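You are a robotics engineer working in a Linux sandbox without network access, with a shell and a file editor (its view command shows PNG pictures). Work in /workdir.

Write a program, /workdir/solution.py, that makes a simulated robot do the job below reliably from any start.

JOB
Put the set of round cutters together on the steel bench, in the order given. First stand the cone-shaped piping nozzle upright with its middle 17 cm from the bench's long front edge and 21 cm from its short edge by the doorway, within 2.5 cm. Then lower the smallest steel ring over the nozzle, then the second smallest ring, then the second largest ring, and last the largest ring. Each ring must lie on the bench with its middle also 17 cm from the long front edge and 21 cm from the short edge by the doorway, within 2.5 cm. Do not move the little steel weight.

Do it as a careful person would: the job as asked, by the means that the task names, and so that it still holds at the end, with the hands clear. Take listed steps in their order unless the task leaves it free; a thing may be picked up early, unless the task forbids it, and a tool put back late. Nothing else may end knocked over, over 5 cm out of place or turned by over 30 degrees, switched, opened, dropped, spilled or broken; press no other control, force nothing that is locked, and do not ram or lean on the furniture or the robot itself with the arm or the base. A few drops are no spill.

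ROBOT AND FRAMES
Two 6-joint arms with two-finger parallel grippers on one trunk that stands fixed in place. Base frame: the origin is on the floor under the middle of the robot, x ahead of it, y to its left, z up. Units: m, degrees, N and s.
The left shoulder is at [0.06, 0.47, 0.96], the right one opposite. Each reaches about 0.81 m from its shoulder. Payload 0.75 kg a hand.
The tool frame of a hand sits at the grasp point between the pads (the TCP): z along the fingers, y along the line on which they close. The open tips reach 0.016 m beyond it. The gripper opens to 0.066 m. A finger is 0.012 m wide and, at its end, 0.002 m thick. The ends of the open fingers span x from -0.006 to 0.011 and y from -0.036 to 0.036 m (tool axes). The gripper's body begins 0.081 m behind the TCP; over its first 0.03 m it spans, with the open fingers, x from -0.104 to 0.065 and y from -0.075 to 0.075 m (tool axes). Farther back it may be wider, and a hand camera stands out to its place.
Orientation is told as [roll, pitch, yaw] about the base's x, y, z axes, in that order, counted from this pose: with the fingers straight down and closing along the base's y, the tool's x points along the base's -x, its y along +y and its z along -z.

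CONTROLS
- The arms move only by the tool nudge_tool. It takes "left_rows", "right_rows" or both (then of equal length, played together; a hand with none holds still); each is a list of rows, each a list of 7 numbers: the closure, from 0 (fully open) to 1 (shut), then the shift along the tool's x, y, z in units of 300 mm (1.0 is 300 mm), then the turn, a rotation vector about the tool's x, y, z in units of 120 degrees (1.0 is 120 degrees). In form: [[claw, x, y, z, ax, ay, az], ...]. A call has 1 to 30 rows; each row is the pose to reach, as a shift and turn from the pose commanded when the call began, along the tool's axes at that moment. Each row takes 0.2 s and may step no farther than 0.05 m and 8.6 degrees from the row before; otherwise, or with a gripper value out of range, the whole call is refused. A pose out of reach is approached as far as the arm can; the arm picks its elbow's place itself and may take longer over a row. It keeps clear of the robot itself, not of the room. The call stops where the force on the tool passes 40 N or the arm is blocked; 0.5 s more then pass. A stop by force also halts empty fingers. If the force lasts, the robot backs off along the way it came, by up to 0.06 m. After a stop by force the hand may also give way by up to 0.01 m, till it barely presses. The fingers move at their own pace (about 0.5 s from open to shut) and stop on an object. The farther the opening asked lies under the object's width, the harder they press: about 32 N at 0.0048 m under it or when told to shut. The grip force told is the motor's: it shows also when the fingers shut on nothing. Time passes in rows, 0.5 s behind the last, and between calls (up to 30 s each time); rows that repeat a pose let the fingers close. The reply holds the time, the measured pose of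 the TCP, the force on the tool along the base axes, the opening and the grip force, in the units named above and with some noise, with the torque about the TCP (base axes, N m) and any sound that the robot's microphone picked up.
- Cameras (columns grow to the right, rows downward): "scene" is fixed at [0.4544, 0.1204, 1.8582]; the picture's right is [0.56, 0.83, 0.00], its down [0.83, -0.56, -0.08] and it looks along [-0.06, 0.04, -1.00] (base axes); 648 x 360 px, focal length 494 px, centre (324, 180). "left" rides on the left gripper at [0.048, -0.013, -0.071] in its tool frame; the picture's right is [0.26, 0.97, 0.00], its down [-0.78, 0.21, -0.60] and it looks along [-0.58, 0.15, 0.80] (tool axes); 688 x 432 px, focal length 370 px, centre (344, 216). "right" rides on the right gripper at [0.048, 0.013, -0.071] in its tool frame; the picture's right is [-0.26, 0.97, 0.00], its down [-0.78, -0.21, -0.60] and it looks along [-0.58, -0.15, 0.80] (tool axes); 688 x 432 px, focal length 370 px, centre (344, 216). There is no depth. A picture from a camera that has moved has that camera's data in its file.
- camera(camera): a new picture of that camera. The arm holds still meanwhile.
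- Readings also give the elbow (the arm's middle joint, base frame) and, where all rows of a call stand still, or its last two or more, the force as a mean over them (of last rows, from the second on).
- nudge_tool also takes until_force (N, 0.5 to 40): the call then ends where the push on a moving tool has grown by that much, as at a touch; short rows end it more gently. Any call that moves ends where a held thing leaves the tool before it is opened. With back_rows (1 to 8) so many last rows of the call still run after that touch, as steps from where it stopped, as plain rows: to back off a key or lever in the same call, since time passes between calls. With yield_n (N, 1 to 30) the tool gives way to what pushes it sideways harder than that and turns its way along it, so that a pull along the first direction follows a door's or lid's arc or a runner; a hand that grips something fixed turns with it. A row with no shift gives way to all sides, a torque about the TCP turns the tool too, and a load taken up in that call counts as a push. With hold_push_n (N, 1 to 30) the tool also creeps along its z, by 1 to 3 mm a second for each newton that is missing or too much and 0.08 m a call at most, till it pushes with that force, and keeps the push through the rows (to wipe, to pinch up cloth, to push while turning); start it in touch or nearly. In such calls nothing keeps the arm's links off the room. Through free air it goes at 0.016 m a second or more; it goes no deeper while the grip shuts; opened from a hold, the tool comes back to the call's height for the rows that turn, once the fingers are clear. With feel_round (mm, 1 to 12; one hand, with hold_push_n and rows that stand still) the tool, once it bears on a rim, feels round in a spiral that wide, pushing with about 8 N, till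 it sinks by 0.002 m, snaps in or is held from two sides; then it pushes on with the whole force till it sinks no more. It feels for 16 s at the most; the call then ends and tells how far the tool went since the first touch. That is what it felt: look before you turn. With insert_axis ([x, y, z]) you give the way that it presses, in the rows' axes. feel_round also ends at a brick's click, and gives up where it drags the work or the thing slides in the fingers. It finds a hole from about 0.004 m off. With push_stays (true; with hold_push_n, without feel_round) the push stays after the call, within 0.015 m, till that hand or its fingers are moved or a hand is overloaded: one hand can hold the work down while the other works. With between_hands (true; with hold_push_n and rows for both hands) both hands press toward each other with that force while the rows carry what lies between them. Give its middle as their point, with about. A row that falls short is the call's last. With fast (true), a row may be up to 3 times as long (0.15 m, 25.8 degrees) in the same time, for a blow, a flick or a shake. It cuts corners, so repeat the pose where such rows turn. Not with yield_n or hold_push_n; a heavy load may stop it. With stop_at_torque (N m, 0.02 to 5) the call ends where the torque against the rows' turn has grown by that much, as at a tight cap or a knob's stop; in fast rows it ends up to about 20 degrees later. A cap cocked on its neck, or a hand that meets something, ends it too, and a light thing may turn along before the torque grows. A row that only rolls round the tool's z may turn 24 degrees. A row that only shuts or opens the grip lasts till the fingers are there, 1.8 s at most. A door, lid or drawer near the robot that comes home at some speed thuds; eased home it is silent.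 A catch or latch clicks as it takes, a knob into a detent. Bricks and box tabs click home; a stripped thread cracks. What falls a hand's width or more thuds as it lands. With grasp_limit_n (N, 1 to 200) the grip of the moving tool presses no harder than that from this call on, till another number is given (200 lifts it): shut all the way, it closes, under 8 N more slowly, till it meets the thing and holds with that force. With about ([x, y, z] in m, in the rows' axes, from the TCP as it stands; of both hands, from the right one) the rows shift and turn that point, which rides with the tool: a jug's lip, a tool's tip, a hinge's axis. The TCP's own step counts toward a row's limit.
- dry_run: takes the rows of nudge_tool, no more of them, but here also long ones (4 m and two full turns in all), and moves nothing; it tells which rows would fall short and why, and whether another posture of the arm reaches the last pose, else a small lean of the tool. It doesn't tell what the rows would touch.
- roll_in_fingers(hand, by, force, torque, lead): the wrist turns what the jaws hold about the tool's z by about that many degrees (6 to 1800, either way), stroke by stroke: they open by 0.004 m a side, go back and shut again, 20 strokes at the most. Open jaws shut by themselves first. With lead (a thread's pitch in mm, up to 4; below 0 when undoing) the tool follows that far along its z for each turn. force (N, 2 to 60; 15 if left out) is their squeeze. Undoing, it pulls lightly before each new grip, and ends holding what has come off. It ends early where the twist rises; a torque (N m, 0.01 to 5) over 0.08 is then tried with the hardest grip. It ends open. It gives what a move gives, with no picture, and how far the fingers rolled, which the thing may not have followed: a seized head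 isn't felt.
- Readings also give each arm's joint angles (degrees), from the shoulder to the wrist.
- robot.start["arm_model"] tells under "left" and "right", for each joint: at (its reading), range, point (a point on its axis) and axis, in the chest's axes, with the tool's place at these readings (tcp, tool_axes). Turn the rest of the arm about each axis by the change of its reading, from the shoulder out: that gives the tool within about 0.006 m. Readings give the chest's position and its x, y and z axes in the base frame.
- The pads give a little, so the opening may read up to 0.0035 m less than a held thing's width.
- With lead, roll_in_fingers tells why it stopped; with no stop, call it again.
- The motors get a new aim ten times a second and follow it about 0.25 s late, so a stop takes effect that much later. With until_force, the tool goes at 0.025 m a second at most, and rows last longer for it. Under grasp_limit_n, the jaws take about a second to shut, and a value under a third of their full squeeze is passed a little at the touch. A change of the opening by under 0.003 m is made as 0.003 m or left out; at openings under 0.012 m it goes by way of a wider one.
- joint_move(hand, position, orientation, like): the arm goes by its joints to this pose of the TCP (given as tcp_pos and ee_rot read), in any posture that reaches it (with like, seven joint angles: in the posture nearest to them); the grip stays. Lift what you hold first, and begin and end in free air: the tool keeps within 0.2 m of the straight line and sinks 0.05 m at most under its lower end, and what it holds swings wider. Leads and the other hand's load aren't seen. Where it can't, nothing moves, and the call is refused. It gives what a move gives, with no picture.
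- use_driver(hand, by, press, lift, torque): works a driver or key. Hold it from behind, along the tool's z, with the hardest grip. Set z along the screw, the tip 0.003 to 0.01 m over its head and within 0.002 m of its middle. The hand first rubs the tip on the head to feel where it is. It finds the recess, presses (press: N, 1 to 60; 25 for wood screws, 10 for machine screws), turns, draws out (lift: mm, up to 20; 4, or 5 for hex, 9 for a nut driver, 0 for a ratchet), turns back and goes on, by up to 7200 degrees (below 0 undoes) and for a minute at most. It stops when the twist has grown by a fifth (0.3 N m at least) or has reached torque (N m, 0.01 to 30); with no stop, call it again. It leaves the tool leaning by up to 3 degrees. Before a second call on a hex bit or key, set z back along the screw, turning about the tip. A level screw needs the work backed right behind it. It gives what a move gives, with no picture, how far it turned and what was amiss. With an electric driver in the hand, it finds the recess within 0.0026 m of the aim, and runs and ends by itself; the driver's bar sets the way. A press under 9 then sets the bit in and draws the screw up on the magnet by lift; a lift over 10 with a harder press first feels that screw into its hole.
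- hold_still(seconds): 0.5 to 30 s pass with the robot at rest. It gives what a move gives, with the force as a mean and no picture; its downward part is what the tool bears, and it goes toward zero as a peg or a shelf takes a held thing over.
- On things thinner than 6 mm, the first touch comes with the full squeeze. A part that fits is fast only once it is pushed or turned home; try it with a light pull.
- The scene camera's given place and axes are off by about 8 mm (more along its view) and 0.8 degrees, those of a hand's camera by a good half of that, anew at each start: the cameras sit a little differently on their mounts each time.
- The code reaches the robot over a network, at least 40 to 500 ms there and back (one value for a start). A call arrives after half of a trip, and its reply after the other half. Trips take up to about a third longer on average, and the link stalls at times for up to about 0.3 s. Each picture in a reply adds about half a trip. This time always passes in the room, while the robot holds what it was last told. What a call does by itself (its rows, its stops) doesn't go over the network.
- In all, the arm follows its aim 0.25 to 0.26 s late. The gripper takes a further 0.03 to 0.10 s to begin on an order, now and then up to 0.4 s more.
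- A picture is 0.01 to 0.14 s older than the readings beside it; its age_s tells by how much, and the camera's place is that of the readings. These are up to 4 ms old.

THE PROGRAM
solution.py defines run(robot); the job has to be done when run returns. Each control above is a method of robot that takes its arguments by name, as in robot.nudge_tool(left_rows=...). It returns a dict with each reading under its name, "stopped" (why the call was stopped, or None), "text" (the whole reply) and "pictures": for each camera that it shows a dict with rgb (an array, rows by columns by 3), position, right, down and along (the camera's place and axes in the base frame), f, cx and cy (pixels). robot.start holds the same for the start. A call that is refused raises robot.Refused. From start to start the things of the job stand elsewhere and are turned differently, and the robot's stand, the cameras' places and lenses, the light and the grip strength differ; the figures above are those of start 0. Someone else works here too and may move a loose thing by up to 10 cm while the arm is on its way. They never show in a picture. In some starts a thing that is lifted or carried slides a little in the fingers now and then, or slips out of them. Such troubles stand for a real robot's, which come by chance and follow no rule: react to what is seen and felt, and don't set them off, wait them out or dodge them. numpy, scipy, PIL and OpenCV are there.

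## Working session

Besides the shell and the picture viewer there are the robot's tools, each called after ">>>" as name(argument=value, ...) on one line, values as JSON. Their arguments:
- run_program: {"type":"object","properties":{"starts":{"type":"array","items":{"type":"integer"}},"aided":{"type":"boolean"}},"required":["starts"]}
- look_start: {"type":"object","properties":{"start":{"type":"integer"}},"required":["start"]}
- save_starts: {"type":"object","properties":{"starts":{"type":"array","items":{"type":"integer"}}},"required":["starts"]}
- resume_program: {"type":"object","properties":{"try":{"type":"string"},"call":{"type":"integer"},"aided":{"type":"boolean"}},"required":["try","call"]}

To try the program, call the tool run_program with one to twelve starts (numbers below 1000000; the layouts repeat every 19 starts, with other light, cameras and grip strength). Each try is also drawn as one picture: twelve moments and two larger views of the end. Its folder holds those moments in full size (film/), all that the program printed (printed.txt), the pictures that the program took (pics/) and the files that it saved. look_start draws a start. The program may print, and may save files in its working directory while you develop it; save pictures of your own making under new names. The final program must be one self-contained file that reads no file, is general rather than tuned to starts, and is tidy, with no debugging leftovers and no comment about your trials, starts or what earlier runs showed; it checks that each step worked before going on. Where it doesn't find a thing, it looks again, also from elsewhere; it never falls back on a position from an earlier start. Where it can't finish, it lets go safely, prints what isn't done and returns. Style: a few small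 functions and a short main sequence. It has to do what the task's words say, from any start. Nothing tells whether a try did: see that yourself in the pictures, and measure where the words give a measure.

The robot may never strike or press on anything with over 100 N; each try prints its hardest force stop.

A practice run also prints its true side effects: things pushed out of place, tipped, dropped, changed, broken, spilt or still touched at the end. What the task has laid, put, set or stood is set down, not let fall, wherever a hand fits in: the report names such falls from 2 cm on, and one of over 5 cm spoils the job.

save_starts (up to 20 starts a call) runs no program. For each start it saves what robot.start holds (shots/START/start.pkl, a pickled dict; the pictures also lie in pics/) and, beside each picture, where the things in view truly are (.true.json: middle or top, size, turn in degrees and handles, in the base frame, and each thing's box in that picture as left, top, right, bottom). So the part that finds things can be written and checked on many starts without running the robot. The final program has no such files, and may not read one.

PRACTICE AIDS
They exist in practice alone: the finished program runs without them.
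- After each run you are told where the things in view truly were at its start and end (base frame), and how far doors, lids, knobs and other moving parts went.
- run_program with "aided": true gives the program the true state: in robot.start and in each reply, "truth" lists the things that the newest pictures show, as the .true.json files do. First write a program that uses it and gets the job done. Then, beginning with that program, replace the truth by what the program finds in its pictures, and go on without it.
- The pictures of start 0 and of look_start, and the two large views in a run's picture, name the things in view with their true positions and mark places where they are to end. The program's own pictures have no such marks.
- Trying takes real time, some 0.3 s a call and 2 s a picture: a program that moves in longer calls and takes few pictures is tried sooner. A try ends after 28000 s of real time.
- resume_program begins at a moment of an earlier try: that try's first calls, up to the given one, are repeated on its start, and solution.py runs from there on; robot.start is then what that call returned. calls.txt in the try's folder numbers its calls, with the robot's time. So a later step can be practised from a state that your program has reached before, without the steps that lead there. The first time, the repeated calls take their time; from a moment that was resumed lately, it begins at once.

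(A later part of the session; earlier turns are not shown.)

```bash
cd /workdir; sed -n 60,171p truth.txt; python3 -c "
from PIL import Image, ImageDraw
import pickle
for g in range(0,20,5):
    W=Image.new('RGB',(688*2,432*5))
    for i in range(5):
        d=pickle.load(open(f'shots/{g+i}/start.pkl','rb'))
        for j,c in enumerate(['left','right']):
            im=Image.fromarray(d['pictures'][c]['rgb']); ImageDraw.Draw(im).text((5,5),str(g+i)+c,fill=(255,255,0))
            W.paste(im,(j*688,i*432))
    W.save(f'pics/hands{g}.png')
"
```

```text
    pastry ring [0.355, -0.064, 0.915] [0.074, 0.07, 0.03] -90.0 0 True
    bench scrape [0.481, -0.23, 0.911] [0.112, 0.128, 0.022] -100.0 0 True
    dome bonbon  [0.49, -0.434, 0.912] [0.275, 0.135, 0.024] -180.0 0 True
    mixing bowl [0.69, -0.284, 0.938] [0.17, 0.166, 0.076] -180.0 0 True
7 [0.365, 0.332, 1.094] [0.289, -0.0214, 1.0947] [0.3242 0.3123 1.8282] 494.5 370.3
    star piping  [0.586, 0.319, 0.921] [0.024, 0.024, 0.042] 99.0 0 True
    pastry ring [0.513, 0.107, 0.915] [0.044, 0.042, 0.03] 97.0 0 True
    pastry ring [0.354, 0.099, 0.915] [0.054, 0.051, 0.03] -45.0 0 True
    pastry ring [0.438, 0.014, 0.915] [0.064, 0.061, 0.03] -45.0 0 True
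    pastry ring [0.35, 0.011, 0.915] [0.074, 0.07, 0.03] -45.0 0 True
    test weight [0.622, 0.297, 0.913] [0.02, 0.02, 0.027] -45.0 0 True
    bench scrape [0.556, -0.018, 0.911] [0.112, 0.128, 0.022] -55.0 0 True
8 [0.3853, 0.4453, 1.1237] [0.2895, -0.0261, 1.0921] [0.5475 0.2867 1.8167] 379.9 370.3
    star piping  [0.459, 0.291, 0.921] [0.024, 0.024, 0.042] 55.0 0 True
    main bench [1.039, 0.403, 0.9] [0.76, 1.48] -45.0 None False
    pastry ring [0.582, 0.24, 0.915] [0.044, 0.042, 0.03] -3.0 0 True
    pastry ring [0.344, 0.18, 0.915] [0.054, 0.051, 0.03] -45.0 0 True
    pastry ring [0.429, 0.095, 0.915] [0.064, 0.061, 0.03] -45.0 0 True
    pastry ring [0.34, 0.091, 0.915] [0.074, 0.07, 0.03] -45.0 0 True
    test weight [0.612, 0.378, 0.913] [0.02, 0.02, 0.027] -45.0 0 True
    bench scrape [0.546, 0.063, 0.911] [0.112, 0.128, 0.022] -55.0 0 True
9 [0.3006, 0.4702, 1.1501] [0.2788, -0.3118, 1.1544] [ 0.6203 -0.0616  1.9153] 367.6 370.3
    star piping  [0.535, -0.154, 0.921] [0.024, 0.024, 0.042] 167.0 0 True
    pastry ring [0.594, -0.215, 0.915] [0.044, 0.042, 0.03] 175.0 0 True
    pastry ring [0.339, -0.135, 0.915] [0.054, 0.051, 0.03] 174.0 0 True
    pastry ring [0.32, -0.237, 0.915] [0.064, 0.061, 0.03] -90.0 0 True
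    pastry ring [0.231, -0.17, 0.915] [0.074, 0.07, 0.03] -84.0 0 True
    bench scrape [0.381, -0.343, 0.911] [0.112, 0.128, 0.022] -100.0 0 True
    dome bonbon  [0.39, -0.547, 0.912] [0.275, 0.135, 0.024] 180.0 0 True
    mixing bowl [0.59, -0.397, 0.938] [0.17, 0.166, 0.076] 180.0 0 True
10 [0.2177, 0.6878, 1.1479] [0.2859, -0.0495, 1.0918] [0.1836 0.1202 1.9574] 494.5 370.3
    star piping  [0.588, 0.328, 0.921] [0.024, 0.024, 0.042] -178.0 0 True
    pastry ring [0.61, 0.091, 0.915] [0.044, 0.042, 0.03] 56.0 0 True
    pastry ring [0.482, 0.077, 0.915] [0.054, 0.051, 0.03] 51.0 0 True
    pastry ring [0.53, -0.007, 0.915] [0.064, 0.061, 0.03] -45.0 0 True
    pastry ring [0.442, -0.011, 0.915] [0.074, 0.07, 0.03] -45.0 0 True
    bench scrape [0.648, -0.039, 0.911] [0.112, 0.128, 0.022] -55.0 0 True
11 [0.3395, 0.2446, 1.0939] [0.2886, -0.0302, 1.0916] [0.6005 0.1398 1.8324] 385.7 370.3
    star piping  [0.52, 0.252, 0.921] [0.024, 0.024, 0.042] 101.0 0 True
    pastry ring [0.652, 0.185, 0.915] [0.044, 0.042, 0.03] -91.0 0 True
    pastry ring [0.445, 0.106, 0.915] [0.054, 0.051, 0.03] -128.0 0 True
    pastry ring [0.502, 0.021, 0.915] [0.064, 0.061, 0.03] -45.0 0 True
    pastry ring [0.399, 0.0, 0.915] [0.074, 0.07, 0.03] 142.0 0 True
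    bench scrape [0.62, -0.011, 0.911] [0.112, 0.128, 0.022] -55.0 0 True
    test weight [0.686, 0.304, 0.913] [0.02, 0.02, 0.027] -45.0 0 True
12 [0.2157, 0.6888, 1.1152] [0.2862, -0.0461, 1.0798] [0.1255 0.1126 1.9287] 494.5 370.3
    star piping  [0.525, 0.229, 0.921] [0.024, 0.024, 0.042] -152.0 0 True
    pastry ring [0.607, 0.177, 0.915] [0.044, 0.042, 0.03] -43.0 0 True
    pastry ring [0.409, 0.146, 0.915] [0.054, 0.051, 0.03] 66.0 0 True
    pastry ring [0.489, 0.035, 0.915] [0.064, 0.061, 0.03] -45.0 0 True
    pastry ring [0.4, 0.031, 0.915] [0.074, 0.07, 0.03] -45.0 0 True
    bench scrape [0.607, 0.003, 0.911] [0.112, 0.128, 0.022] -55.0 0 True
13 [0.3005, 0.4706, 1.1578] [0.3021, -0.3987, 1.1715] [-0.1102 -0.1316  2.2366] 494.5 370.3
    star piping  [0.468, -0.152, 0.921] [0.024, 0.024, 0.042] -109.0 0 True
    main bench [0.97, -0.5, 0.9] [0.76, 1.48] -90.0 None False
    pastry ring [0.483, -0.268, 0.915] [0.044, 0.042, 0.03] -27.0 0 True
    pastry ring [0.338, -0.189, 0.915] [0.054, 0.051, 0.03] -106.0 0 True
    pastry ring [0.32, -0.291, 0.915] [0.064, 0.061, 0.03] -90.0 0 True
    pastry ring [0.255, -0.231, 0.915] [0.074, 0.07, 0.03] -90.0 0 True
    bench scrape [0.381, -0.397, 0.911] [0.112, 0.128, 0.022] -100.0 0 True
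    dome bonbon  [0.39, -0.601, 0.912] [0.275, 0.135, 0.024] 180.0 0 True
    mixing bowl [0.59, -0.451, 0.938] [0.17, 0.166, 0.076] 180.0 0 True
14 [0.347, 0.6954, 1.077] [0.2628, -0.1234, 1.0932] [0.5369 0.3242 2.0413] 494.5 370.3
    star piping  [0.693, 0.102, 0.921] [0.024, 0.024, 0.042] 112.0 0 True
    main bench [1.07, -0.25, 0.9] [0.76, 1.48] -90.0 None False
    pastry ring [0.662, -0.124, 0.915] [0.044, 0.042, 0.03] -73.0 0 True
    pastry ring [0.437, -0.015, 0.915] [0.054, 0.051, 0.03] -164.0 0 True
    pastry ring [0.42, -0.11, 0.915] [0.064, 0.061, 0.03] -90.0 0 True
    pastry ring [0.33, -0.067, 0.915] [0.074, 0.07, 0.03] 5.0 0 True
    bench scrape [0.481, -0.216, 0.911] [0.112, 0.128, 0.022] -100.0 0 True
    dome bonbon  [0.49, -0.42, 0.912] [0.275, 0.135, 0.024] 180.0 0 True
15 [0.3518, 0.3709, 1.0944] [0.3009, -0.4696, 1.1581] [0.7641 0.1384 1.9552] 480.8 370.3
    star piping  [0.407, 0.465, 0.921] [0.024, 0.024, 0.042] -124.0 0 True
    pastry ring [0.586, 0.428, 0.915] [0.044, 0.042, 0.03] -63.0 0 True
    pastry ring [0.464, 0.17, 0.915] [0.054, 0.051, 0.03] 0.0 0 True
    pastry ring [0.584, 0.17, 0.915] [0.064, 0.061, 0.03] 0.0 0 True
    pastry ring [0.524, 0.105, 0.915] [0.074, 0.07, 0.03] 0.0 0 True
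    test weight [0.514, 0.5, 0.913] [0.02, 0.02, 0.027] 0.0 0 True
    bench scrape [0.69, 0.231, 0.911] [0.112, 0.128, 0.022] -10.0 0 True
    mixing bowl [0.744, 0.44, 0.938] [0.17, 0.166, 0.076] -90.0 0 True
16 [0.316, 0.3176, 1.1612] [0.2877, -0.0372, 1.0921] [ 0.2022 -0.0468  1.7989] 400.5 370.3
    star piping  [0.54, 0.332, 0.921] [0.024, 0.024, 0.042] -115.0 0 True
    pastry ring [0.635, 0.242, 0.915] [0.044, 0.042, 0.03] 17.0 0 True
    pastry ring [0.414, 0.202, 0.915] [0.054, 0.051, 0.03] -129.0 0 True
    pastry ring [0.496, 0.098, 0.915] [0.064, 0.061, 0.03] -45.0 0 True
    pastry ring [0.408, 0.094, 0.915] [0.074, 0.07, 0.03] -45.0 0 True
    bench scrape [0.614, 0.066, 0.911] [0.112, 0.128, 0.022] -55.0 0 True
    test weight [0.68, 0.38, 0.913] [0.02, 0.02, 0.027] -45.0 0 True
17 [0.358, 0.2979, 1.0941] [0.289, -0.026, 1.0919] [0.3976 0.2004 1.8619] 494.5 370.3
    star piping  [0.499, 0.256, 0.921] [0.024, 0.024, 0.042] -15.0 0 True
    pastry ring [0.63, 0.264, 0.915] [0.044, 0.042, 0.03] -166.0 0 True
    pastry ring [0.402, 0.134, 0.915] [0.054, 0.051, 0.03] -15.0 0 True
    pastry ring [0.465, 0.059, 0.915] [0.064, 0.061, 0.03] -45.0 0 True
    pastry ring [0.373, 0.029, 0.915] [0.074, 0.07, 0.03] 149.0 0 True
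    test weight [0.648, 0.342, 0.913] [0.02, 0.02, 0.027] -45.0 0 True
    bench scrape [0.582, 0.027, 0.911] [0.112, 0.128, 0.022] -55.0 0 True
18 [0.3883, 0.3835, 1.0939] [0.2881, -0.0355, 1.0921] [0.5119 0.2732 1.8371] 395.2 370.3
    star piping  [0.588, 0.322, 0.921] [0.024, 0.024, 0.042] -35.0 0 True
    pastry ring [0.651, 0.235, 0.915] [0.044, 0.042, 0.03] -70.0 0 True
    pastry ring [0.434, 0.157, 0.915] [0.054, 0.051, 0.03] 158.0 0 True
    pastry ring [0.508, 0.055, 0.915] [0.064, 0.061, 0.03] -45.0 0 True
    pastry ring [0.419, 0.052, 0.915] [0.074, 0.07, 0.03] -45.0 0 True
    test weight [0.692, 0.338, 0.913] [0.02, 0.02, 0.027] -45.0 0 True
    bench scrape [0.626, 0.023, 0.911] [0.112, 0.128, 0.022] -55.0 0 True
19 [0.2464, 0.7842, 1.0802] [0.2863, -0.0488, 1.0923] [-0.0326  0.4839  1.9246] 430.8 370.3
    star piping  [0.546, 0.296, 0.921] [0.024, 0.024, 0.042] -176.0 0 True
    main bench [1.039, 0.403, 0.9] [0.76, 1.48] -45.0 None False
    pastry ring [0.654, 0.233, 0.915] [0.044, 0.042, 0.03] 44.0 0 True
    pastry ring [0.431, 0.106, 0.915] [0.054, 0.051, 0.03] -43.0 0 True
    pastry ring [0.494, 0.052, 0.915] [0.064, 0.061, 0.03] 42.0 0 True
    pastry ring [0.398, 0.033, 0.915] [0.074, 0.07, 0.03] -45.0 0 True
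    bench scrape [0.604, 0.005, 0.911] [0.112, 0.128, 0.022] -55.0 0 True
```

View /workdir/pics/hands0.png

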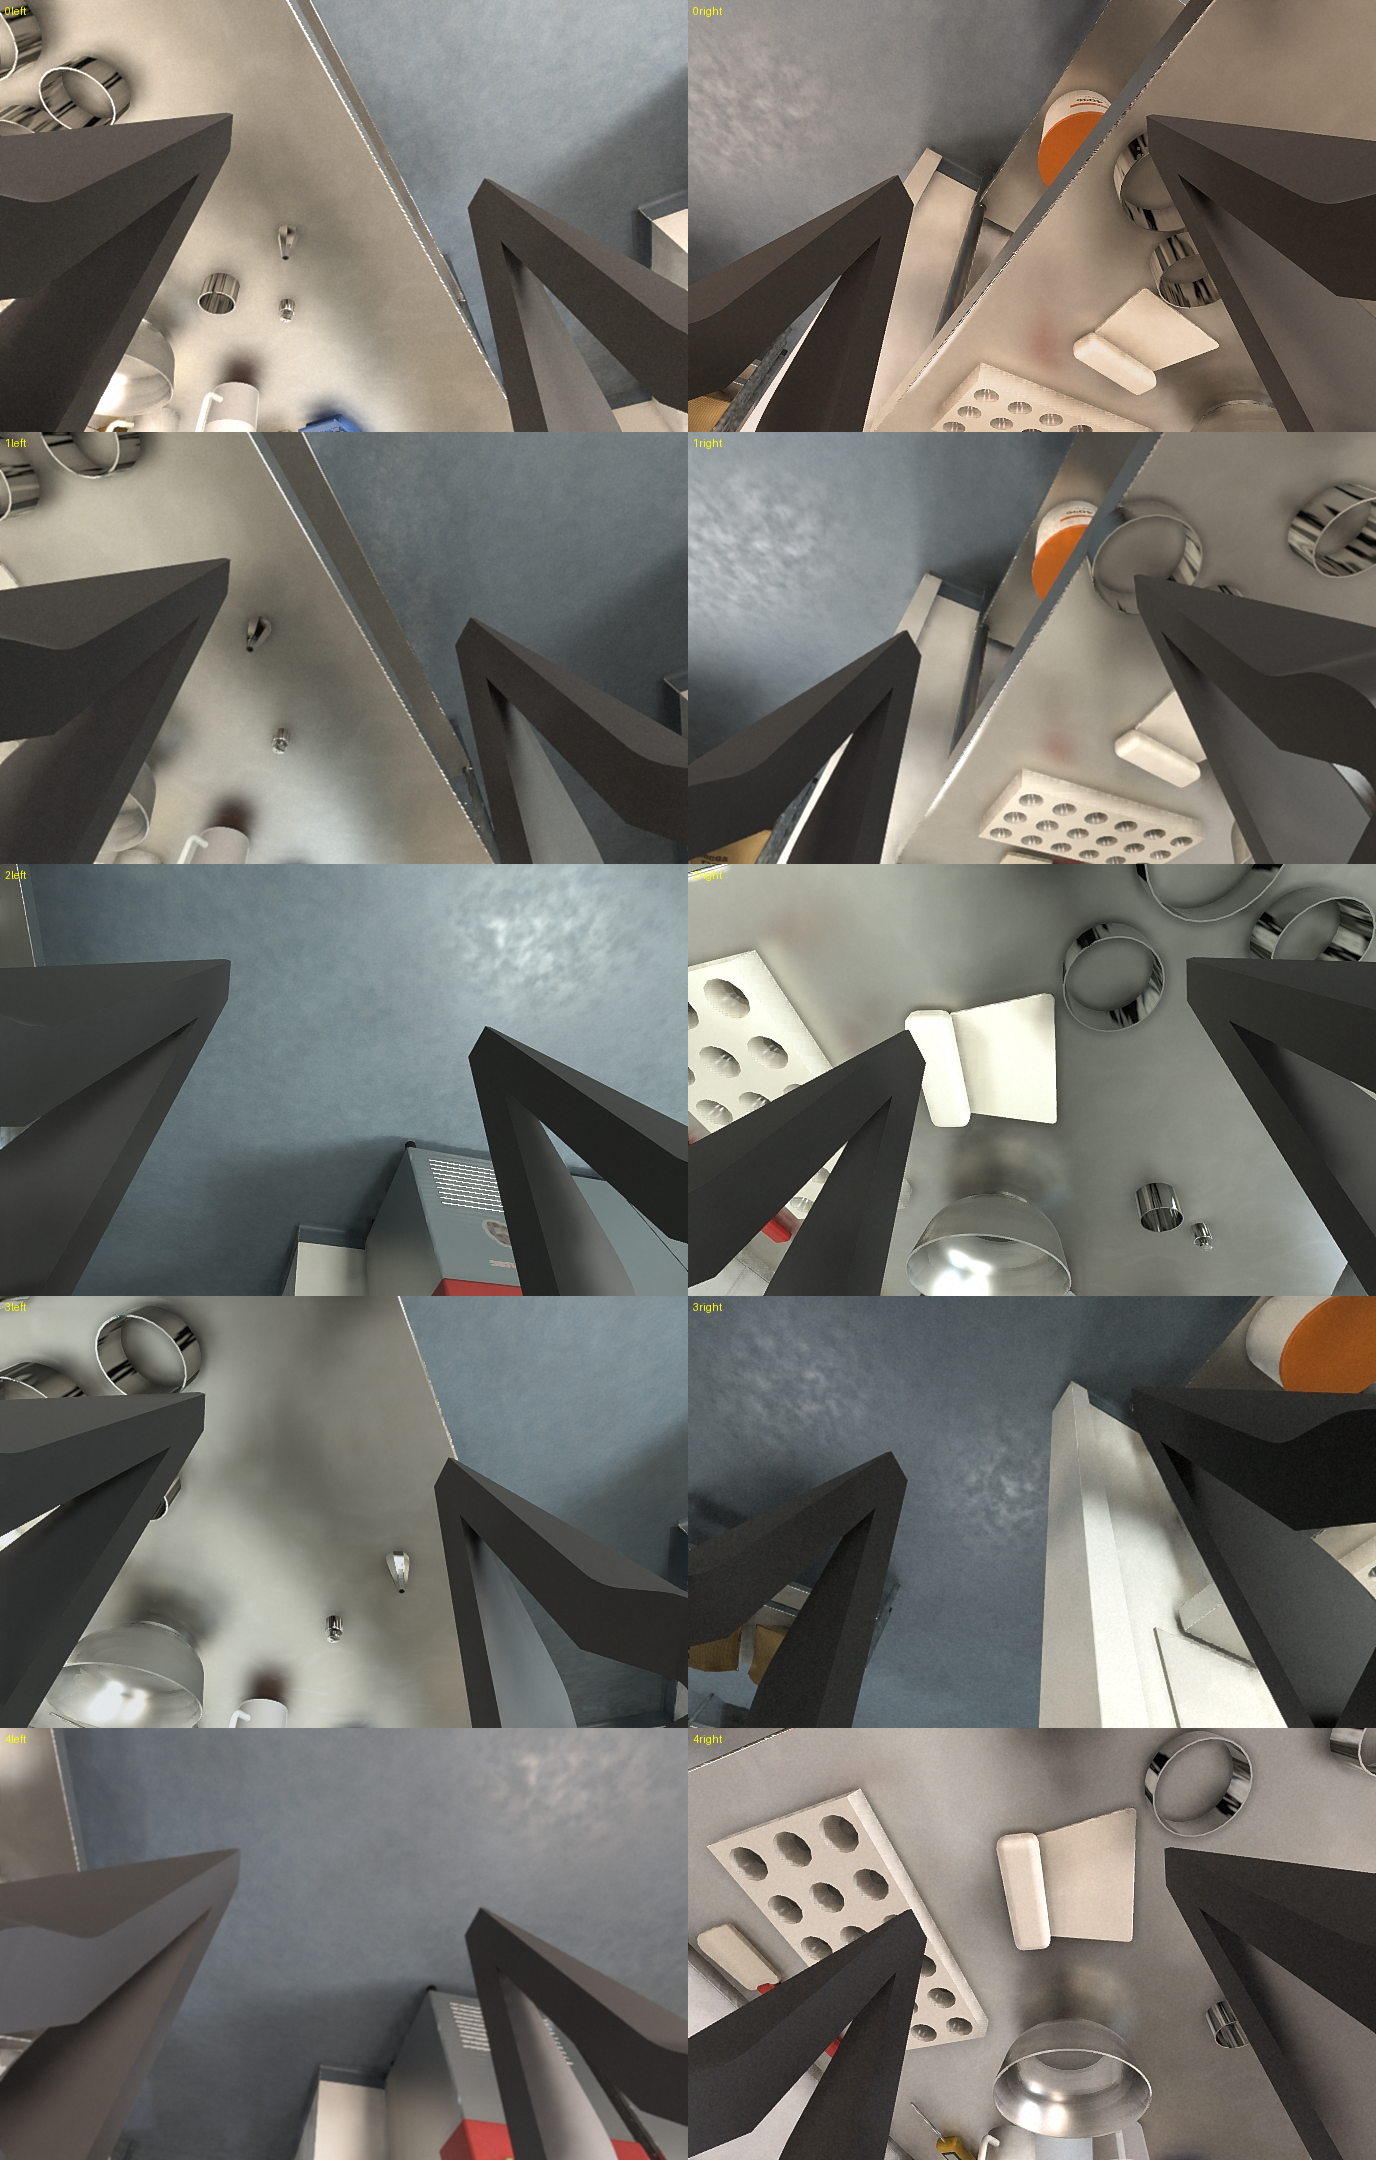

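```bash
cd /workdir; cat > kin.py <<'E'
import json,numpy as np
for s in range(19):
    T={}
    for c in ['scene','left','right']:
        for o in json.load(open(f'shots/{s}/pics/000_{c}.true.json'))['things']:
            n=o['name']
            if n=='pastry ring': n='r%d'%round(o['size'][0]*1000)
            T[n]=o
    out=[]
    for n in ['star piping nozzle','r44','r54','r64','r74']:
        p=np.array(T[n]['centre'][:2])
        out.append('%s L%.2f R%.2f'%(n[:4],np.linalg.norm(p-[.06,.47]),np.linalg.norm(p-[.06,-.47])))
    g=''
    if 'main bench' in T:
        b=T['main bench'];a=np.radians(b['yaw']);ex=np.array([np.cos(a),np.sin(a)]);ey=np.array([-ex[1],ex[0]])
        p=np.array(b['top'][:2])-ex*(.38-.17)-ey*(.74-.21)
        g='goal %s L%.2f R%.2f'%(p.round(3),np.linalg.norm(p-[.06,.47]),np.linalg.norm(p-[.06,-.47]))
    print(s,' | '.join(out),g)
E
python3 kin.py
cat > solution.py <<'E'
import numpy as np, time, pickle
from scipy.spatial.transform import Rotation as Rot
R0=np.diag([-1.,1,-1])
def rot(r,h): return Rot.from_euler('xyz',r[h+'_ee_rot'],degrees=True).as_matrix()@R0
def run(robot):
    r=robot.start
    print(r.keys()); print(r.get('truth'))
    def mv(h,d,n=2,claw=0):
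        nonlocal r
        R=rot(r,h); t=R.T@np.array(d)/0.3
        p0=np.array(r[h+'_tcp_pos'])
        t0=time.time()
        r=robot.nudge_tool(**{h+'_rows':[[claw,*(t*(i+1)/n),0,0,0] for i in range(n)]})
        print(d,'moved',(np.array(r[h+'_tcp_pos'])-p0).round(4),r[h+'_ee_rot'],r[h+'_wrist_force'],r['clock'],list(r['pictures']),round(time.time()-t0,2))
    mv('left',[0.05,0,0]); print(r['text'])
    mv('left',[0.05,0,-0.05],3)
    mv('left',[0.0,-0.05,-0.05],3)
    for d in ([0,0,-.02],[0,0,0],[0,0,-.002],[0,0,-.002],[0,0,.002],[0,0,.002],[0,0,.002],[0,0,.002],[0,.002,0],[0,.002,0],[0,.002,0],[0,-.002,0],[0,-.002,0],[0,-.002,0],[.002,0,0],[.002,0,0],[.002,0,0],[-.002,0,0],[-.002,0,0],[-.002,0,0]):
        mv('left',d,1)
    r=robot.camera(camera='left'); print(r['text'], r.keys())
    r=robot.hold_still(seconds=1); print(r['text'])
    print(robot.dry_run(left_rows=[[0,-1.5,0,0,0,0,0]])['text'])
    r=robot.joint_move(hand='left',position=[0.45,0.25,1.0],orientation=[0,-30,-30]); print(r['text'])
    r=robot.camera(camera='left')
    r=robot.camera(camera='scene')
E
```

```text
0 star L0.52 R0.91 | r44 L0.64 R0.92 | r54 L0.52 R0.69 | r64 L0.60 R0.68 | r74 L0.55 R0.61 goal [0.516 0.177] L0.54 R0.79
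1 star L0.48 R0.91 | r44 L0.57 R0.82 | r54 L0.44 R0.72 | r64 L0.54 R0.67 | r74 L0.53 R0.59 goal [0.516 0.177] L0.54 R0.79
2 star L0.67 R0.77 | r44 L0.83 R0.67 | r54 L0.59 R0.54 | r64 L0.69 R0.44 | r74 L0.61 R0.45 goal [ 0.49 -0.09] L0.71 R0.57
3 star L0.46 R0.97 | r44 L0.54 R0.76 | r54 L0.45 R0.70 | r64 L0.55 R0.67 | r74 L0.51 R0.59 
4 star L0.69 R0.72 | r44 L0.85 R0.65 | r54 L0.61 R0.52 | r64 L0.72 R0.43 | r74 L0.64 R0.43 goal [ 0.49 -0.09] L0.71 R0.57
5 star L0.72 R0.85 | r44 L0.76 R0.73 | r54 L0.68 R0.59 | r64 L0.77 R0.57 | r74 L0.73 R0.50 
6 star L0.70 R0.73 | r44 L0.74 R0.59 | r54 L0.63 R0.58 | r64 L0.69 R0.50 | r74 L0.61 R0.50 
7 star L0.55 R0.95 | r44 L0.58 R0.73 | r54 L0.47 R0.64 | r64 L0.59 R0.61 | r74 L0.54 R0.56 
8 star L0.44 R0.86 | r44 L0.57 R0.88 | r54 L0.41 R0.71 | r64 L0.53 R0.67 | r74 L0.47 R0.63 goal [0.516 0.177] L0.54 R0.79
9 star L0.78 R0.57 | r44 L0.87 R0.59 | r54 L0.67 R0.44 | r64 L0.75 R0.35 | r74 L0.66 R0.35 
10 star L0.55 R0.96 | r44 L0.67 R0.79 | r54 L0.58 R0.69 | r64 L0.67 R0.66 | r74 L0.61 R0.60 
11 star L0.51 R0.86 | r44 L0.66 R0.88 | r54 L0.53 R0.69 | r64 L0.63 R0.66 | r74 L0.58 R0.58 
12 star L0.52 R0.84 | r44 L0.62 R0.85 | r54 L0.48 R0.71 | r64 L0.61 R0.66 | r74 L0.56 R0.61 
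13 star L0.74 R0.52 | r44 L0.85 R0.47 | r54 L0.72 R0.40 | r64 L0.80 R0.32 | r74 L0.73 R0.31 goal [ 0.44 -0.29] L0.85 R0.42
14 star L0.73 R0.85 | r44 L0.85 R0.69 | r54 L0.61 R0.59 | r64 L0.68 R0.51 | r74 L0.60 R0.49 goal [ 0.54 -0.04] L0.70 R0.64
15 star L0.35 R1.00 | r44 L0.53 R1.04 | r54 L0.50 R0.76 | r64 L0.60 R0.83 | r74 L0.59 R0.74 
16 star L0.50 R0.93 | r44 L0.62 R0.92 | r54 L0.44 R0.76 | r64 L0.57 R0.72 | r74 L0.51 R0.66 
17 star L0.49 R0.85 | r44 L0.61 R0.93 | r54 L0.48 R0.69 | r64 L0.58 R0.67 | r74 L0.54 R0.59 
18 star L0.55 R0.95 | r44 L0.64 R0.92 | r54 L0.49 R0.73 | r64 L0.61 R0.69 | r74 L0.55 R0.63 
```

>>> run_program(starts=[0], aided=true)

```text
start 0: the program ran to its end; ended at 23 s after 29 calls; force stops 0; side effects: none; picture: runs/003_start0/film.png
truly, at the start (base frame, m): star piping nozzle middle [0.546, 0.296, 0.921], turned -176.0 degrees; main bench top [1.039, 0.403, 0.9], turned -45.0 degrees; pastry ring middle [0.654, 0.233, 0.915], turned 44.0 degrees; pastry ring middle [0.431, 0.106, 0.915], turned -43.0 degrees; pastry ring middle [0.494, 0.052, 0.915], turned 42.0 degrees; pastry ring middle [0.398, 0.033, 0.915], turned -45.0 degrees; bench scraper middle [0.604, 0.005, 0.911], turned -55.0 degrees; test weight middle [0.67, 0.32, 0.913], turned -45.0 degrees
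truly, at the end (base frame, m): star piping nozzle middle [0.546, 0.296, 0.921], turned -176.0 degrees; pastry ring middle [0.654, 0.233, 0.915], turned 44.0 degrees; pastry ring middle [0.431, 0.106, 0.915], turned -43.0 degrees; pastry ring middle [0.494, 0.052, 0.915], turned 42.0 degrees; pastry ring middle [0.398, 0.033, 0.915], turned -45.0 degrees; test weight middle [0.67, 0.32, 0.913], turned -45.0 degrees; bench scraper middle [0.604, 0.005, 0.911], turned -55.0 degrees; mixing bowl middle [0.791, 0.115, 0.938], turned -135.0 degrees
[0, -0.002, 0] moved [-0.0002  0.0002 -0.0004] [0.2, 0.3, -0.1] [7.5, -4.9, 6.6] 13.0 [] 1.52
[0, -0.002, 0] moved [-0.0006 -0.0008 -0.0003] [0.2, 0.3, -0.1] [0.5, 0.4, 1.4] 13.8 [] 1.57
[0, -0.002, 0] moved [-0.0003 -0.0006  0.0001] [0.2, 0.3, -0.1] [-12.7, 9.7, -7.5] 14.7 [] 1.69
[0.002, 0, 0] moved [ 0.0009 -0.0008  0.0017] [0.1, 0.1, -0.1] [-15.9, 10.7, -8.6] 15.4 [] 1.57
[0.002, 0, 0] moved [ 0.0011 -0.001   0.0008] [0.1, 0.1, -0.1] [-15.5, 10.2, -8.4] 16.3 [] 1.54
[0.002, 0, 0] moved [ 0.0024 -0.0005  0.0006] [0.1, 0.1, 0.0] [-17.2, 10.0, -9.5] 17.1 [] 1.71
[-0.002, 0, 0] moved [ 0.0001 -0.0001  0.0001] [0.1, 0.1, 0.0] [-6.0, 3.5, -1.9] 17.9 [] 1.64
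[-0.002, 0, 0] moved [-0.0002  0.0001 -0.0004] [0.1, 0.2, 0.0] [6.7, -4.1, 6.7] 18.7 [] 1.49
[-0.002, 0, 0] moved [-0.0012  0.0001 -0.0022] [0.3, 0.5, -0.1] [9.1, -5.4, 6.4] 19.5 [] 1.57
taken dict_keys(['stopped', 'text', 'taken', 'truth', 'pictures'])
clock: 21.2
left_tcp_pos: [0.4135, 0.23, 1.0399]
left_ee_rot: [0.4, 0.5, -0.1]
left_wrist_force: [8.6, -3.4, 5.6]
left_mean force: [8.7, -5.11, 6.07]
left_wrist_torque: [0.11, 0.2, -0.06]
left_opening: 0.066
left_grasp_force: 0.2
left_joint angles: [34.2, 13.8, 0.0, 75.7, 0.0, 91.1, 34.0]
left_elbow: [0.167, 0.3971, 1.2369]
right_tcp_pos: [0.2882, -0.0366, 1.0906]
right_ee_rot: [-0.8, 0.3, 0.0]
right_wrist_force: [1.3, 2.3, 0.0]
right_mean force: [1.32, 2.63, 1.61]
right_wrist_torque: [-0.06, 0.11, 0.06]
right_opening: 0.066
right_grasp_force: 0.1
right_joint angles: [62.3, 33.4, 0.0, 34.5, -0.1, 112.9, 62.1]
right_elbow: [0.16, -0.28, 1.1782]
chest position: [-0.0, 0.0, 0.96]
chest axes: [[1.0, 0.0, 0.0], [0.0, 1.0, 0.0], [0.0, 0.0, 1.0]]
left hand would fall short: row 1 (row 1: the arm is stretched; short by 0.326 m and 0.0 degrees; no clear posture reaches the last pose from here)
clock: 23.0
left_tcp_pos: [0.4502, 0.2486, 0.9835]
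left_ee_rot: [-0.3, -27.4, -29.8]
left_wrist_force: [15.3, -8.7, 2.0]
left_wrist_torque: [0.12, 0.34, 0.06]
left_opening: 0.066
left_grasp_force: 0.1
left_joint angles: [29.4, 2.5, 0.0, 106.2, 0.7, 43.9, -0.9]
left_elbow: [0.1229, 0.4341, 1.257]
right_tcp_pos: [0.2882, -0.0366, 1.0906]
right_ee_rot: [-0.8, 0.2, 0.1]
right_wrist_force: [1.4, 1.6, 1.5]
right_wrist_torque: [-0.04, 0.12, 0.01]
right_opening: 0.066
right_grasp_force: 0.1
right_joint angles: [62.3, 33.4, 0.0, 34.5, -0.1, 112.9, 62.1]
right_elbow: [0.16, -0.28, 1.1782]
chest position: [-0.0, 0.0, 0.96]
chest axes: [[1.0, 0.0, 0.0], [0.0, 1.0, 0.0], [0.0, 0.0, 1.0]]
```

```bash
cd /workdir; ls runs/003_start0 runs/003_start0/*/; cat runs/003_start0/printed.txt | cut -c1-400 | head -60; cat runs/003_start0/calls.txt | head -8 | cut -c1-200
```

```text
runs/003_start0:
calls.txt
film
film.png
pics
printed.txt
solution.py

runs/003_start0/film/:
00_0s.png
01_5s.png
02_5s.png
03_11s.png
04_11s.png
05_16s.png
06_16s.png
07_21s.png
08_21s.png
09_23s.png
10_23s.png
11_23s.png

runs/003_start0/pics/:
000_left.json
000_left.png
000_right.json
000_right.png
000_scene.json
000_scene.png
027_left.json
027_left.png
032_left.json
032_left.png
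033_scene.json
033_scene.png
dict_keys(['stopped', 'text', 'clock', 'left_tcp_pos', 'left_ee_rot', 'left_wrist_force', 'left_wrist_torque', 'left_opening', 'left_grasp_force', 'left_joint angles', 'left_elbow', 'right_tcp_pos', 'right_ee_rot', 'right_wrist_force', 'right_wrist_torque', 'right_opening', 'right_grasp_force', 'right_joint angles', 'right_elbow', 'chest position', 'chest axes', 'truth', 'pictures', 'arm_model'])
[{'name': 'star piping nozzle', 'centre': [0.546, 0.296, 0.921], 'size': [0.024, 0.024, 0.042], 'yaw': -176.0, 'tilt': 0, 'foot_top_z': [0.9, 0.942]}, {'name': 'main bench', 'top': [1.039, 0.403, 0.9], 'size': [0.76, 1.48], 'yaw': -45.0}, {'name': 'pastry ring', 'centre': [0.654, 0.233, 0.915], 'size': [0.044, 0.042, 0.03], 'yaw': 44.0, 'tilt': 0, 'foot_top_z': [0.9, 0.93]}, {'name': 'pastry ring'
[0.05, 0, 0] moved [ 0.0467  0.0022 -0.0008] [0.0, 0.0, 0.0] [-13.0, 7.7, -14.0] 1.0 [] 2.32
clock: 1.0
left_tcp_pos: [0.3589, 0.2812, 1.1558]
left_ee_rot: [0.0, 0.0, 0.0]
left_wrist_force: [-13.0, 7.7, -14.0]
left_wrist_torque: [-0.24, -0.32, -0.01]
left_opening: 0.066
left_grasp_force: 0.0
left_joint angles: [32.3, 2.0, 0.0, 68.9, 0.0, 109.1, 32.2]
left_elbow: [0.1189, 0.4331, 1.258]
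right_tcp_pos: [0.2883, -0.0368, 1.0917]
right_ee_rot: [-0.7, 0.3, 0.0]
right_wrist_force: [6.8, 12.5, 8.9]
right_wrist_torque: [-0.26, 0.29, 0.05]
right_opening: 0.066
right_grasp_force: 0.1
right_joint angles: [62.2, 33.5, 0.0, 34.2, -0.1, 113.1, 62.1]
right_elbow: [0.16, -0.2802, 1.177]
left joints allow a turn about the tool's z of: [200.0, -140.0]
chest position: [-0.0, 0.0, 0.96]
chest axes: [[1.0, 0.0, 0.0], [0.0, 1.0, 0.0], [0.0, 0.0, 1.0]]
[0.05, 0, -0.05] moved [ 0.0503  0.0007 -0.0426] [-0.2, -0.3, -0.1] [0.5, -1.0, 6.3] 2.2 [] 2.88
[0.0, -0.05, -0.05] moved [ 0.0034 -0.0462 -0.0486] [-0.2, -0.3, -0.2] [1.5, -0.9, 7.4] 3.5 [] 2.49
[0, 0, -0.02] moved [-0.0009 -0.0029 -0.0216] [-0.1, -0.2, -0.2] [3.3, -2.0, 6.6] 4.2 [] 1.73
[0, 0, 0] moved [-0.0001  0.0002 -0.0019] [-0.1, -0.1, -0.2] [4.1, -1.4, 5.5] 5.0 [] 1.54
[0, 0, -0.002] moved [-0.0001 -0.0008 -0.0003] [-0.1, -0.2, -0.1] [1.5, 0.0, 6.5] 5.8 [] 1.8
[0, 0, -0.002] moved [ 0.0005 -0.0006 -0.0013] [-0.2, -0.3, -0.1] [3.0, -1.0, 7.1] 6.6 [] 1.63
[0, 0, 0.002] moved [ 0.     -0.0002 -0.0012] [-0.1, -0.2, -0.1] [-6.7, 5.7, -0.4] 7.4 [] 1.72
[0, 0, 0.002] moved [-0.0004  0.0005 -0.0003] [0.0, 0.0, -0.1] [-14.4, 10.8, -7.5] 8.2 [] 1.52
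[0, 0, 0.002] moved [-0.0011 -0.0004  0.0006] [0.2, 0.2, -0.1] [-14.0, 11.4, -8.1] 9.0 [] 1.64
[0, 0, 0.002] moved [-0.0002 -0.0001  0.0017] [0.2, 0.2, -0.1] [-14.4, 10.6, -9.0] 9.8 [] 1.53
[0, 0.002, 0] moved [0.0001 0.     0.0001] [0.2, 0.2, -0.1] [-6.8, 3.2, -2.5] 10.6 [] 1.57
[0, 0.002, 0] moved [ 0.0005  0.0007 -0.0001] [0.2, 0.2, 0.0] [-0.2, -1.0, 2.1] 11.4 [] 1.77
[0, 0.002, 0] moved [ 0.0009  0.0014 -0.0001] [0.2, 0.2, -0.1] [6.9, -5.7, 6.5] 12.2 [] 1.58
[0, -0.002, 0] moved [-0.0002  0.0002 -0.0004] [0.2, 0.3, -0.1] [7.5, -4.9, 6.6] 13.0 [] 1.52
[0, -0.002, 0] moved [-0.0006 -0.0008 -0.0003] [0.2, 0.3, -0.1] [0.5, 0.4, 1.4] 13.8 [] 1.57
[0, -0.002, 0] moved [-0.0003 -0.0006  0.0001] [0.2, 0.3, -0.1] [-12.7, 9.7, -7.5] 14.7 [] 1.69
[0.002, 0, 0] moved [ 0.0009 -0.0008  0.0017] [0.1, 0.1, -0.1] [-15.9, 10.7, -8.6] 15.4 [] 1.57
[0.002, 0, 0] moved [ 0.0011 -0.001   0.0008] [0.1, 0.1, -0.1] [-15.5, 10.2, -8.4] 16.3 [] 1.54
[0.002, 0, 0] moved [ 0.0024 -0.0005  0.0006] [0.1, 0.1, 0.0] [-17.2, 10.0, -9.5] 17.1 [] 1.71
[-0.002, 0, 0] moved [ 0.0001 -0.0001  0.0001] [0.1, 0.1, 0.0] [-6.0, 3.5, -1.9] 17.9 [] 1.64
[-0.002, 0, 0] moved [-0.0002  0.0001 -0.0004] [0.1, 0.2, 0.0] [6.7, -4.1, 6.7] 18.7 [] 1.49
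[-0.002, 0, 0] moved [-0.0012  0.0001 -0.0022] [0.3, 0.5, -0.1] [9.1, -5.4, 6.4] 19.5 [] 1.57
taken dict_keys(['stopped', 'text', 'taken', 'truth', 'pictures'])
clock: 21.2
left_tcp_pos: [0.4135, 0.23, 1.0399]
left_ee_rot: [0.4, 0.5, -0.1]
left_wrist_force: [8.6, -3.4, 5.6]
left_mean force: [8.7, -5.11, 6.07]
left_wrist_torque: [0.11, 0.2, -0.06]
left_opening: 0.066
left_grasp_force: 0.2
left_joint angles: [34.2, 13.8, 0.0, 75.7, 0.0, 91.1, 34.0]
left_elbow: [0.167, 0.3971, 1.2369]
right_tcp_pos: [0.2882, -0.0366, 1.0906]
right_ee_rot: [-0.8, 0.3, 0.0]
right_wrist_force: [1.3, 2.3, 0.0]
right_mean force: [1.32, 2.63, 1.61]
1 1.0 s nudge_tool
2 2.2 s nudge_tool
3 3.5 s nudge_tool
4 4.2 s nudge_tool
5 5.0 s nudge_tool
6 5.8 s nudge_tool
7 6.6 s nudge_tool
8 7.4 s nudge_tool
```

View /workdir/runs/003_start0/film.png

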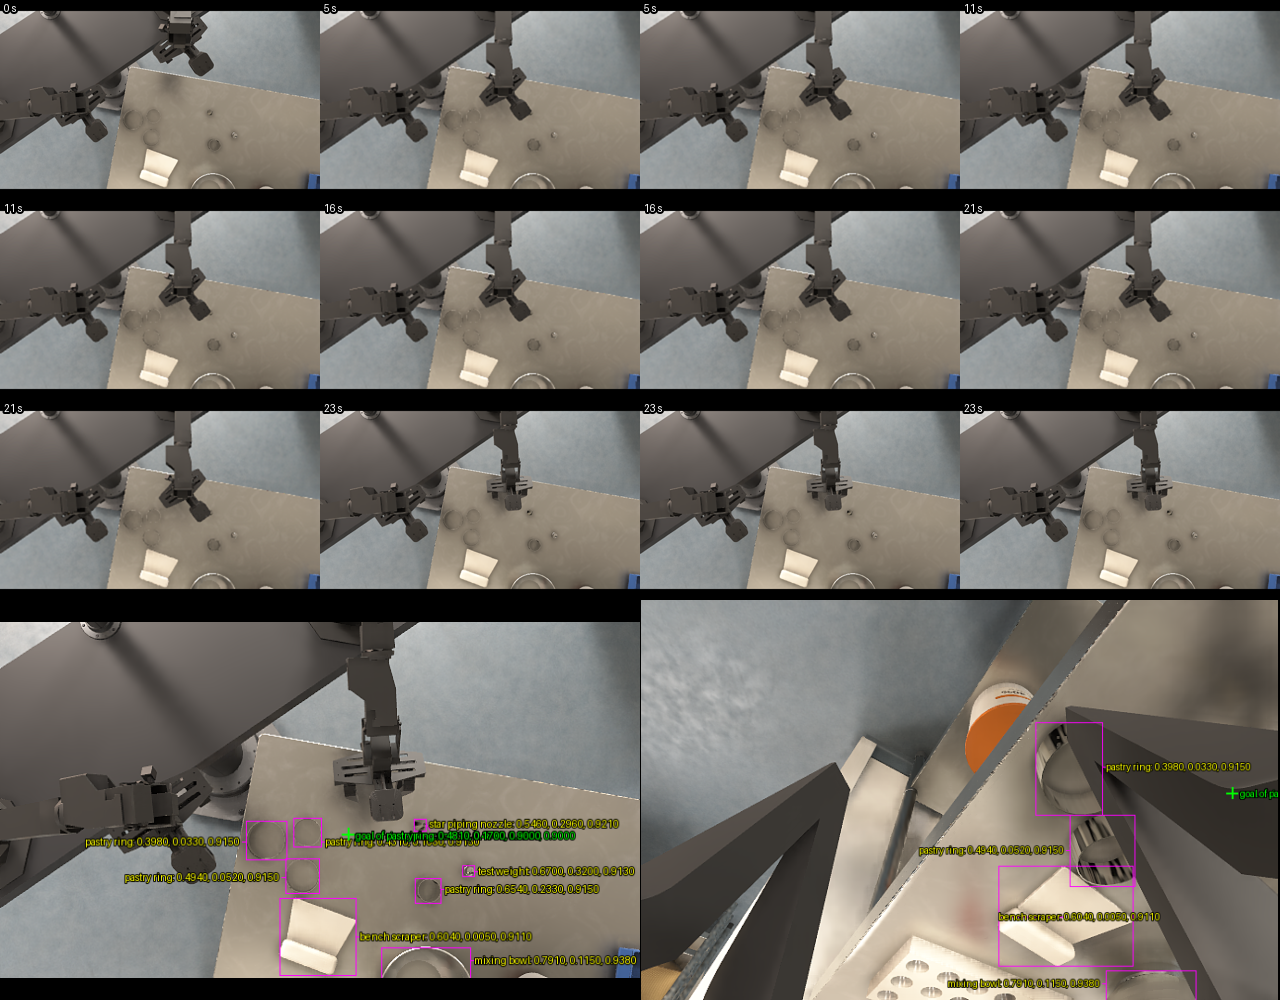

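```bash
cd /workdir; cat > util.py <<'E'
import json,pickle,numpy as np,cv2
from PIL import Image
def load(path):
    d=json.load(open(path+'.json')); d={k:(np.array(v) if isinstance(v,list) else v) for k,v in d.items()}
    d['rgb']=np.array(Image.open(path+'.png').convert('RGB')); return d
def start(s): return pickle.load(open(f'shots/{s}/start.pkl','rb'))
def truth(s):
    T={}
    for c in ['left','right','scene']:
        for o in json.load(open(f'shots/{s}/pics/000_{c}.true.json'))['things']:
            n=o['name']
            if n=='pastry ring': n='r%d'%round(o['size'][0]*1000)
            T[n]=o
    return T
def proj(p,X):
    d=np.asarray(X)-p['position']; z=d@p['along']
    return np.stack([p['cx']+p['f']*(d@p['right'])/z,p['cy']+p['f']*(d@p['down'])/z],-1)
def back(p,uv,z):
    uv=np.asarray(uv,float); r=p['along']+((uv[...,0:1]-p['cx'])*p['right']+(uv[...,1:2]-p['cy'])*p['down'])/p['f']
    return p['position']+r*((z-p['position'][2])/r[...,2:3])
def save(path,im,s=1):
    if s!=1: im=cv2.resize(im,None,fx=s,fy=s,interpolation=cv2.INTER_CUBIC)
    Image.fromarray(im).save(path)
def top(p,x0,x1,y0,y1,z,res):
    xs=np.arange(x1,x0,-res); ys=np.arange(y1,y0,-res)
    X=np.stack(np.meshgrid(xs,ys,indexing='ij')+(np.full((len(xs),len(ys)),z),),-1)
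    uv=(proj(p,X)-0.5).astype(np.float32)
    return cv2.remap(p['rgb'],uv[...,0],uv[...,1],cv2.INTER_CUBIC)
E
python3 -c "
from util import *
p=start(0)['pictures']['scene']
c=back(p,[262,112],.9); print(c, back(p,[647,181],.9), back(p,[216,359],.9))
print(proj(p,[.481,.17,.9]), proj(p,[.546,.296,.921]), back(p,[352,214],.9))
save('pics/a.png',p['rgb'][90:330,220:520],4)
"
```

```text
[0.21470504 0.13546319 0.9       ] [0.74693139 0.68021789 0.9       ] [ 0.56075648 -0.19800887  0.9       ]
[352.96543858 214.71367326] [427.94023787 205.79901028] [0.47878543 0.16926811 0.9       ]
```

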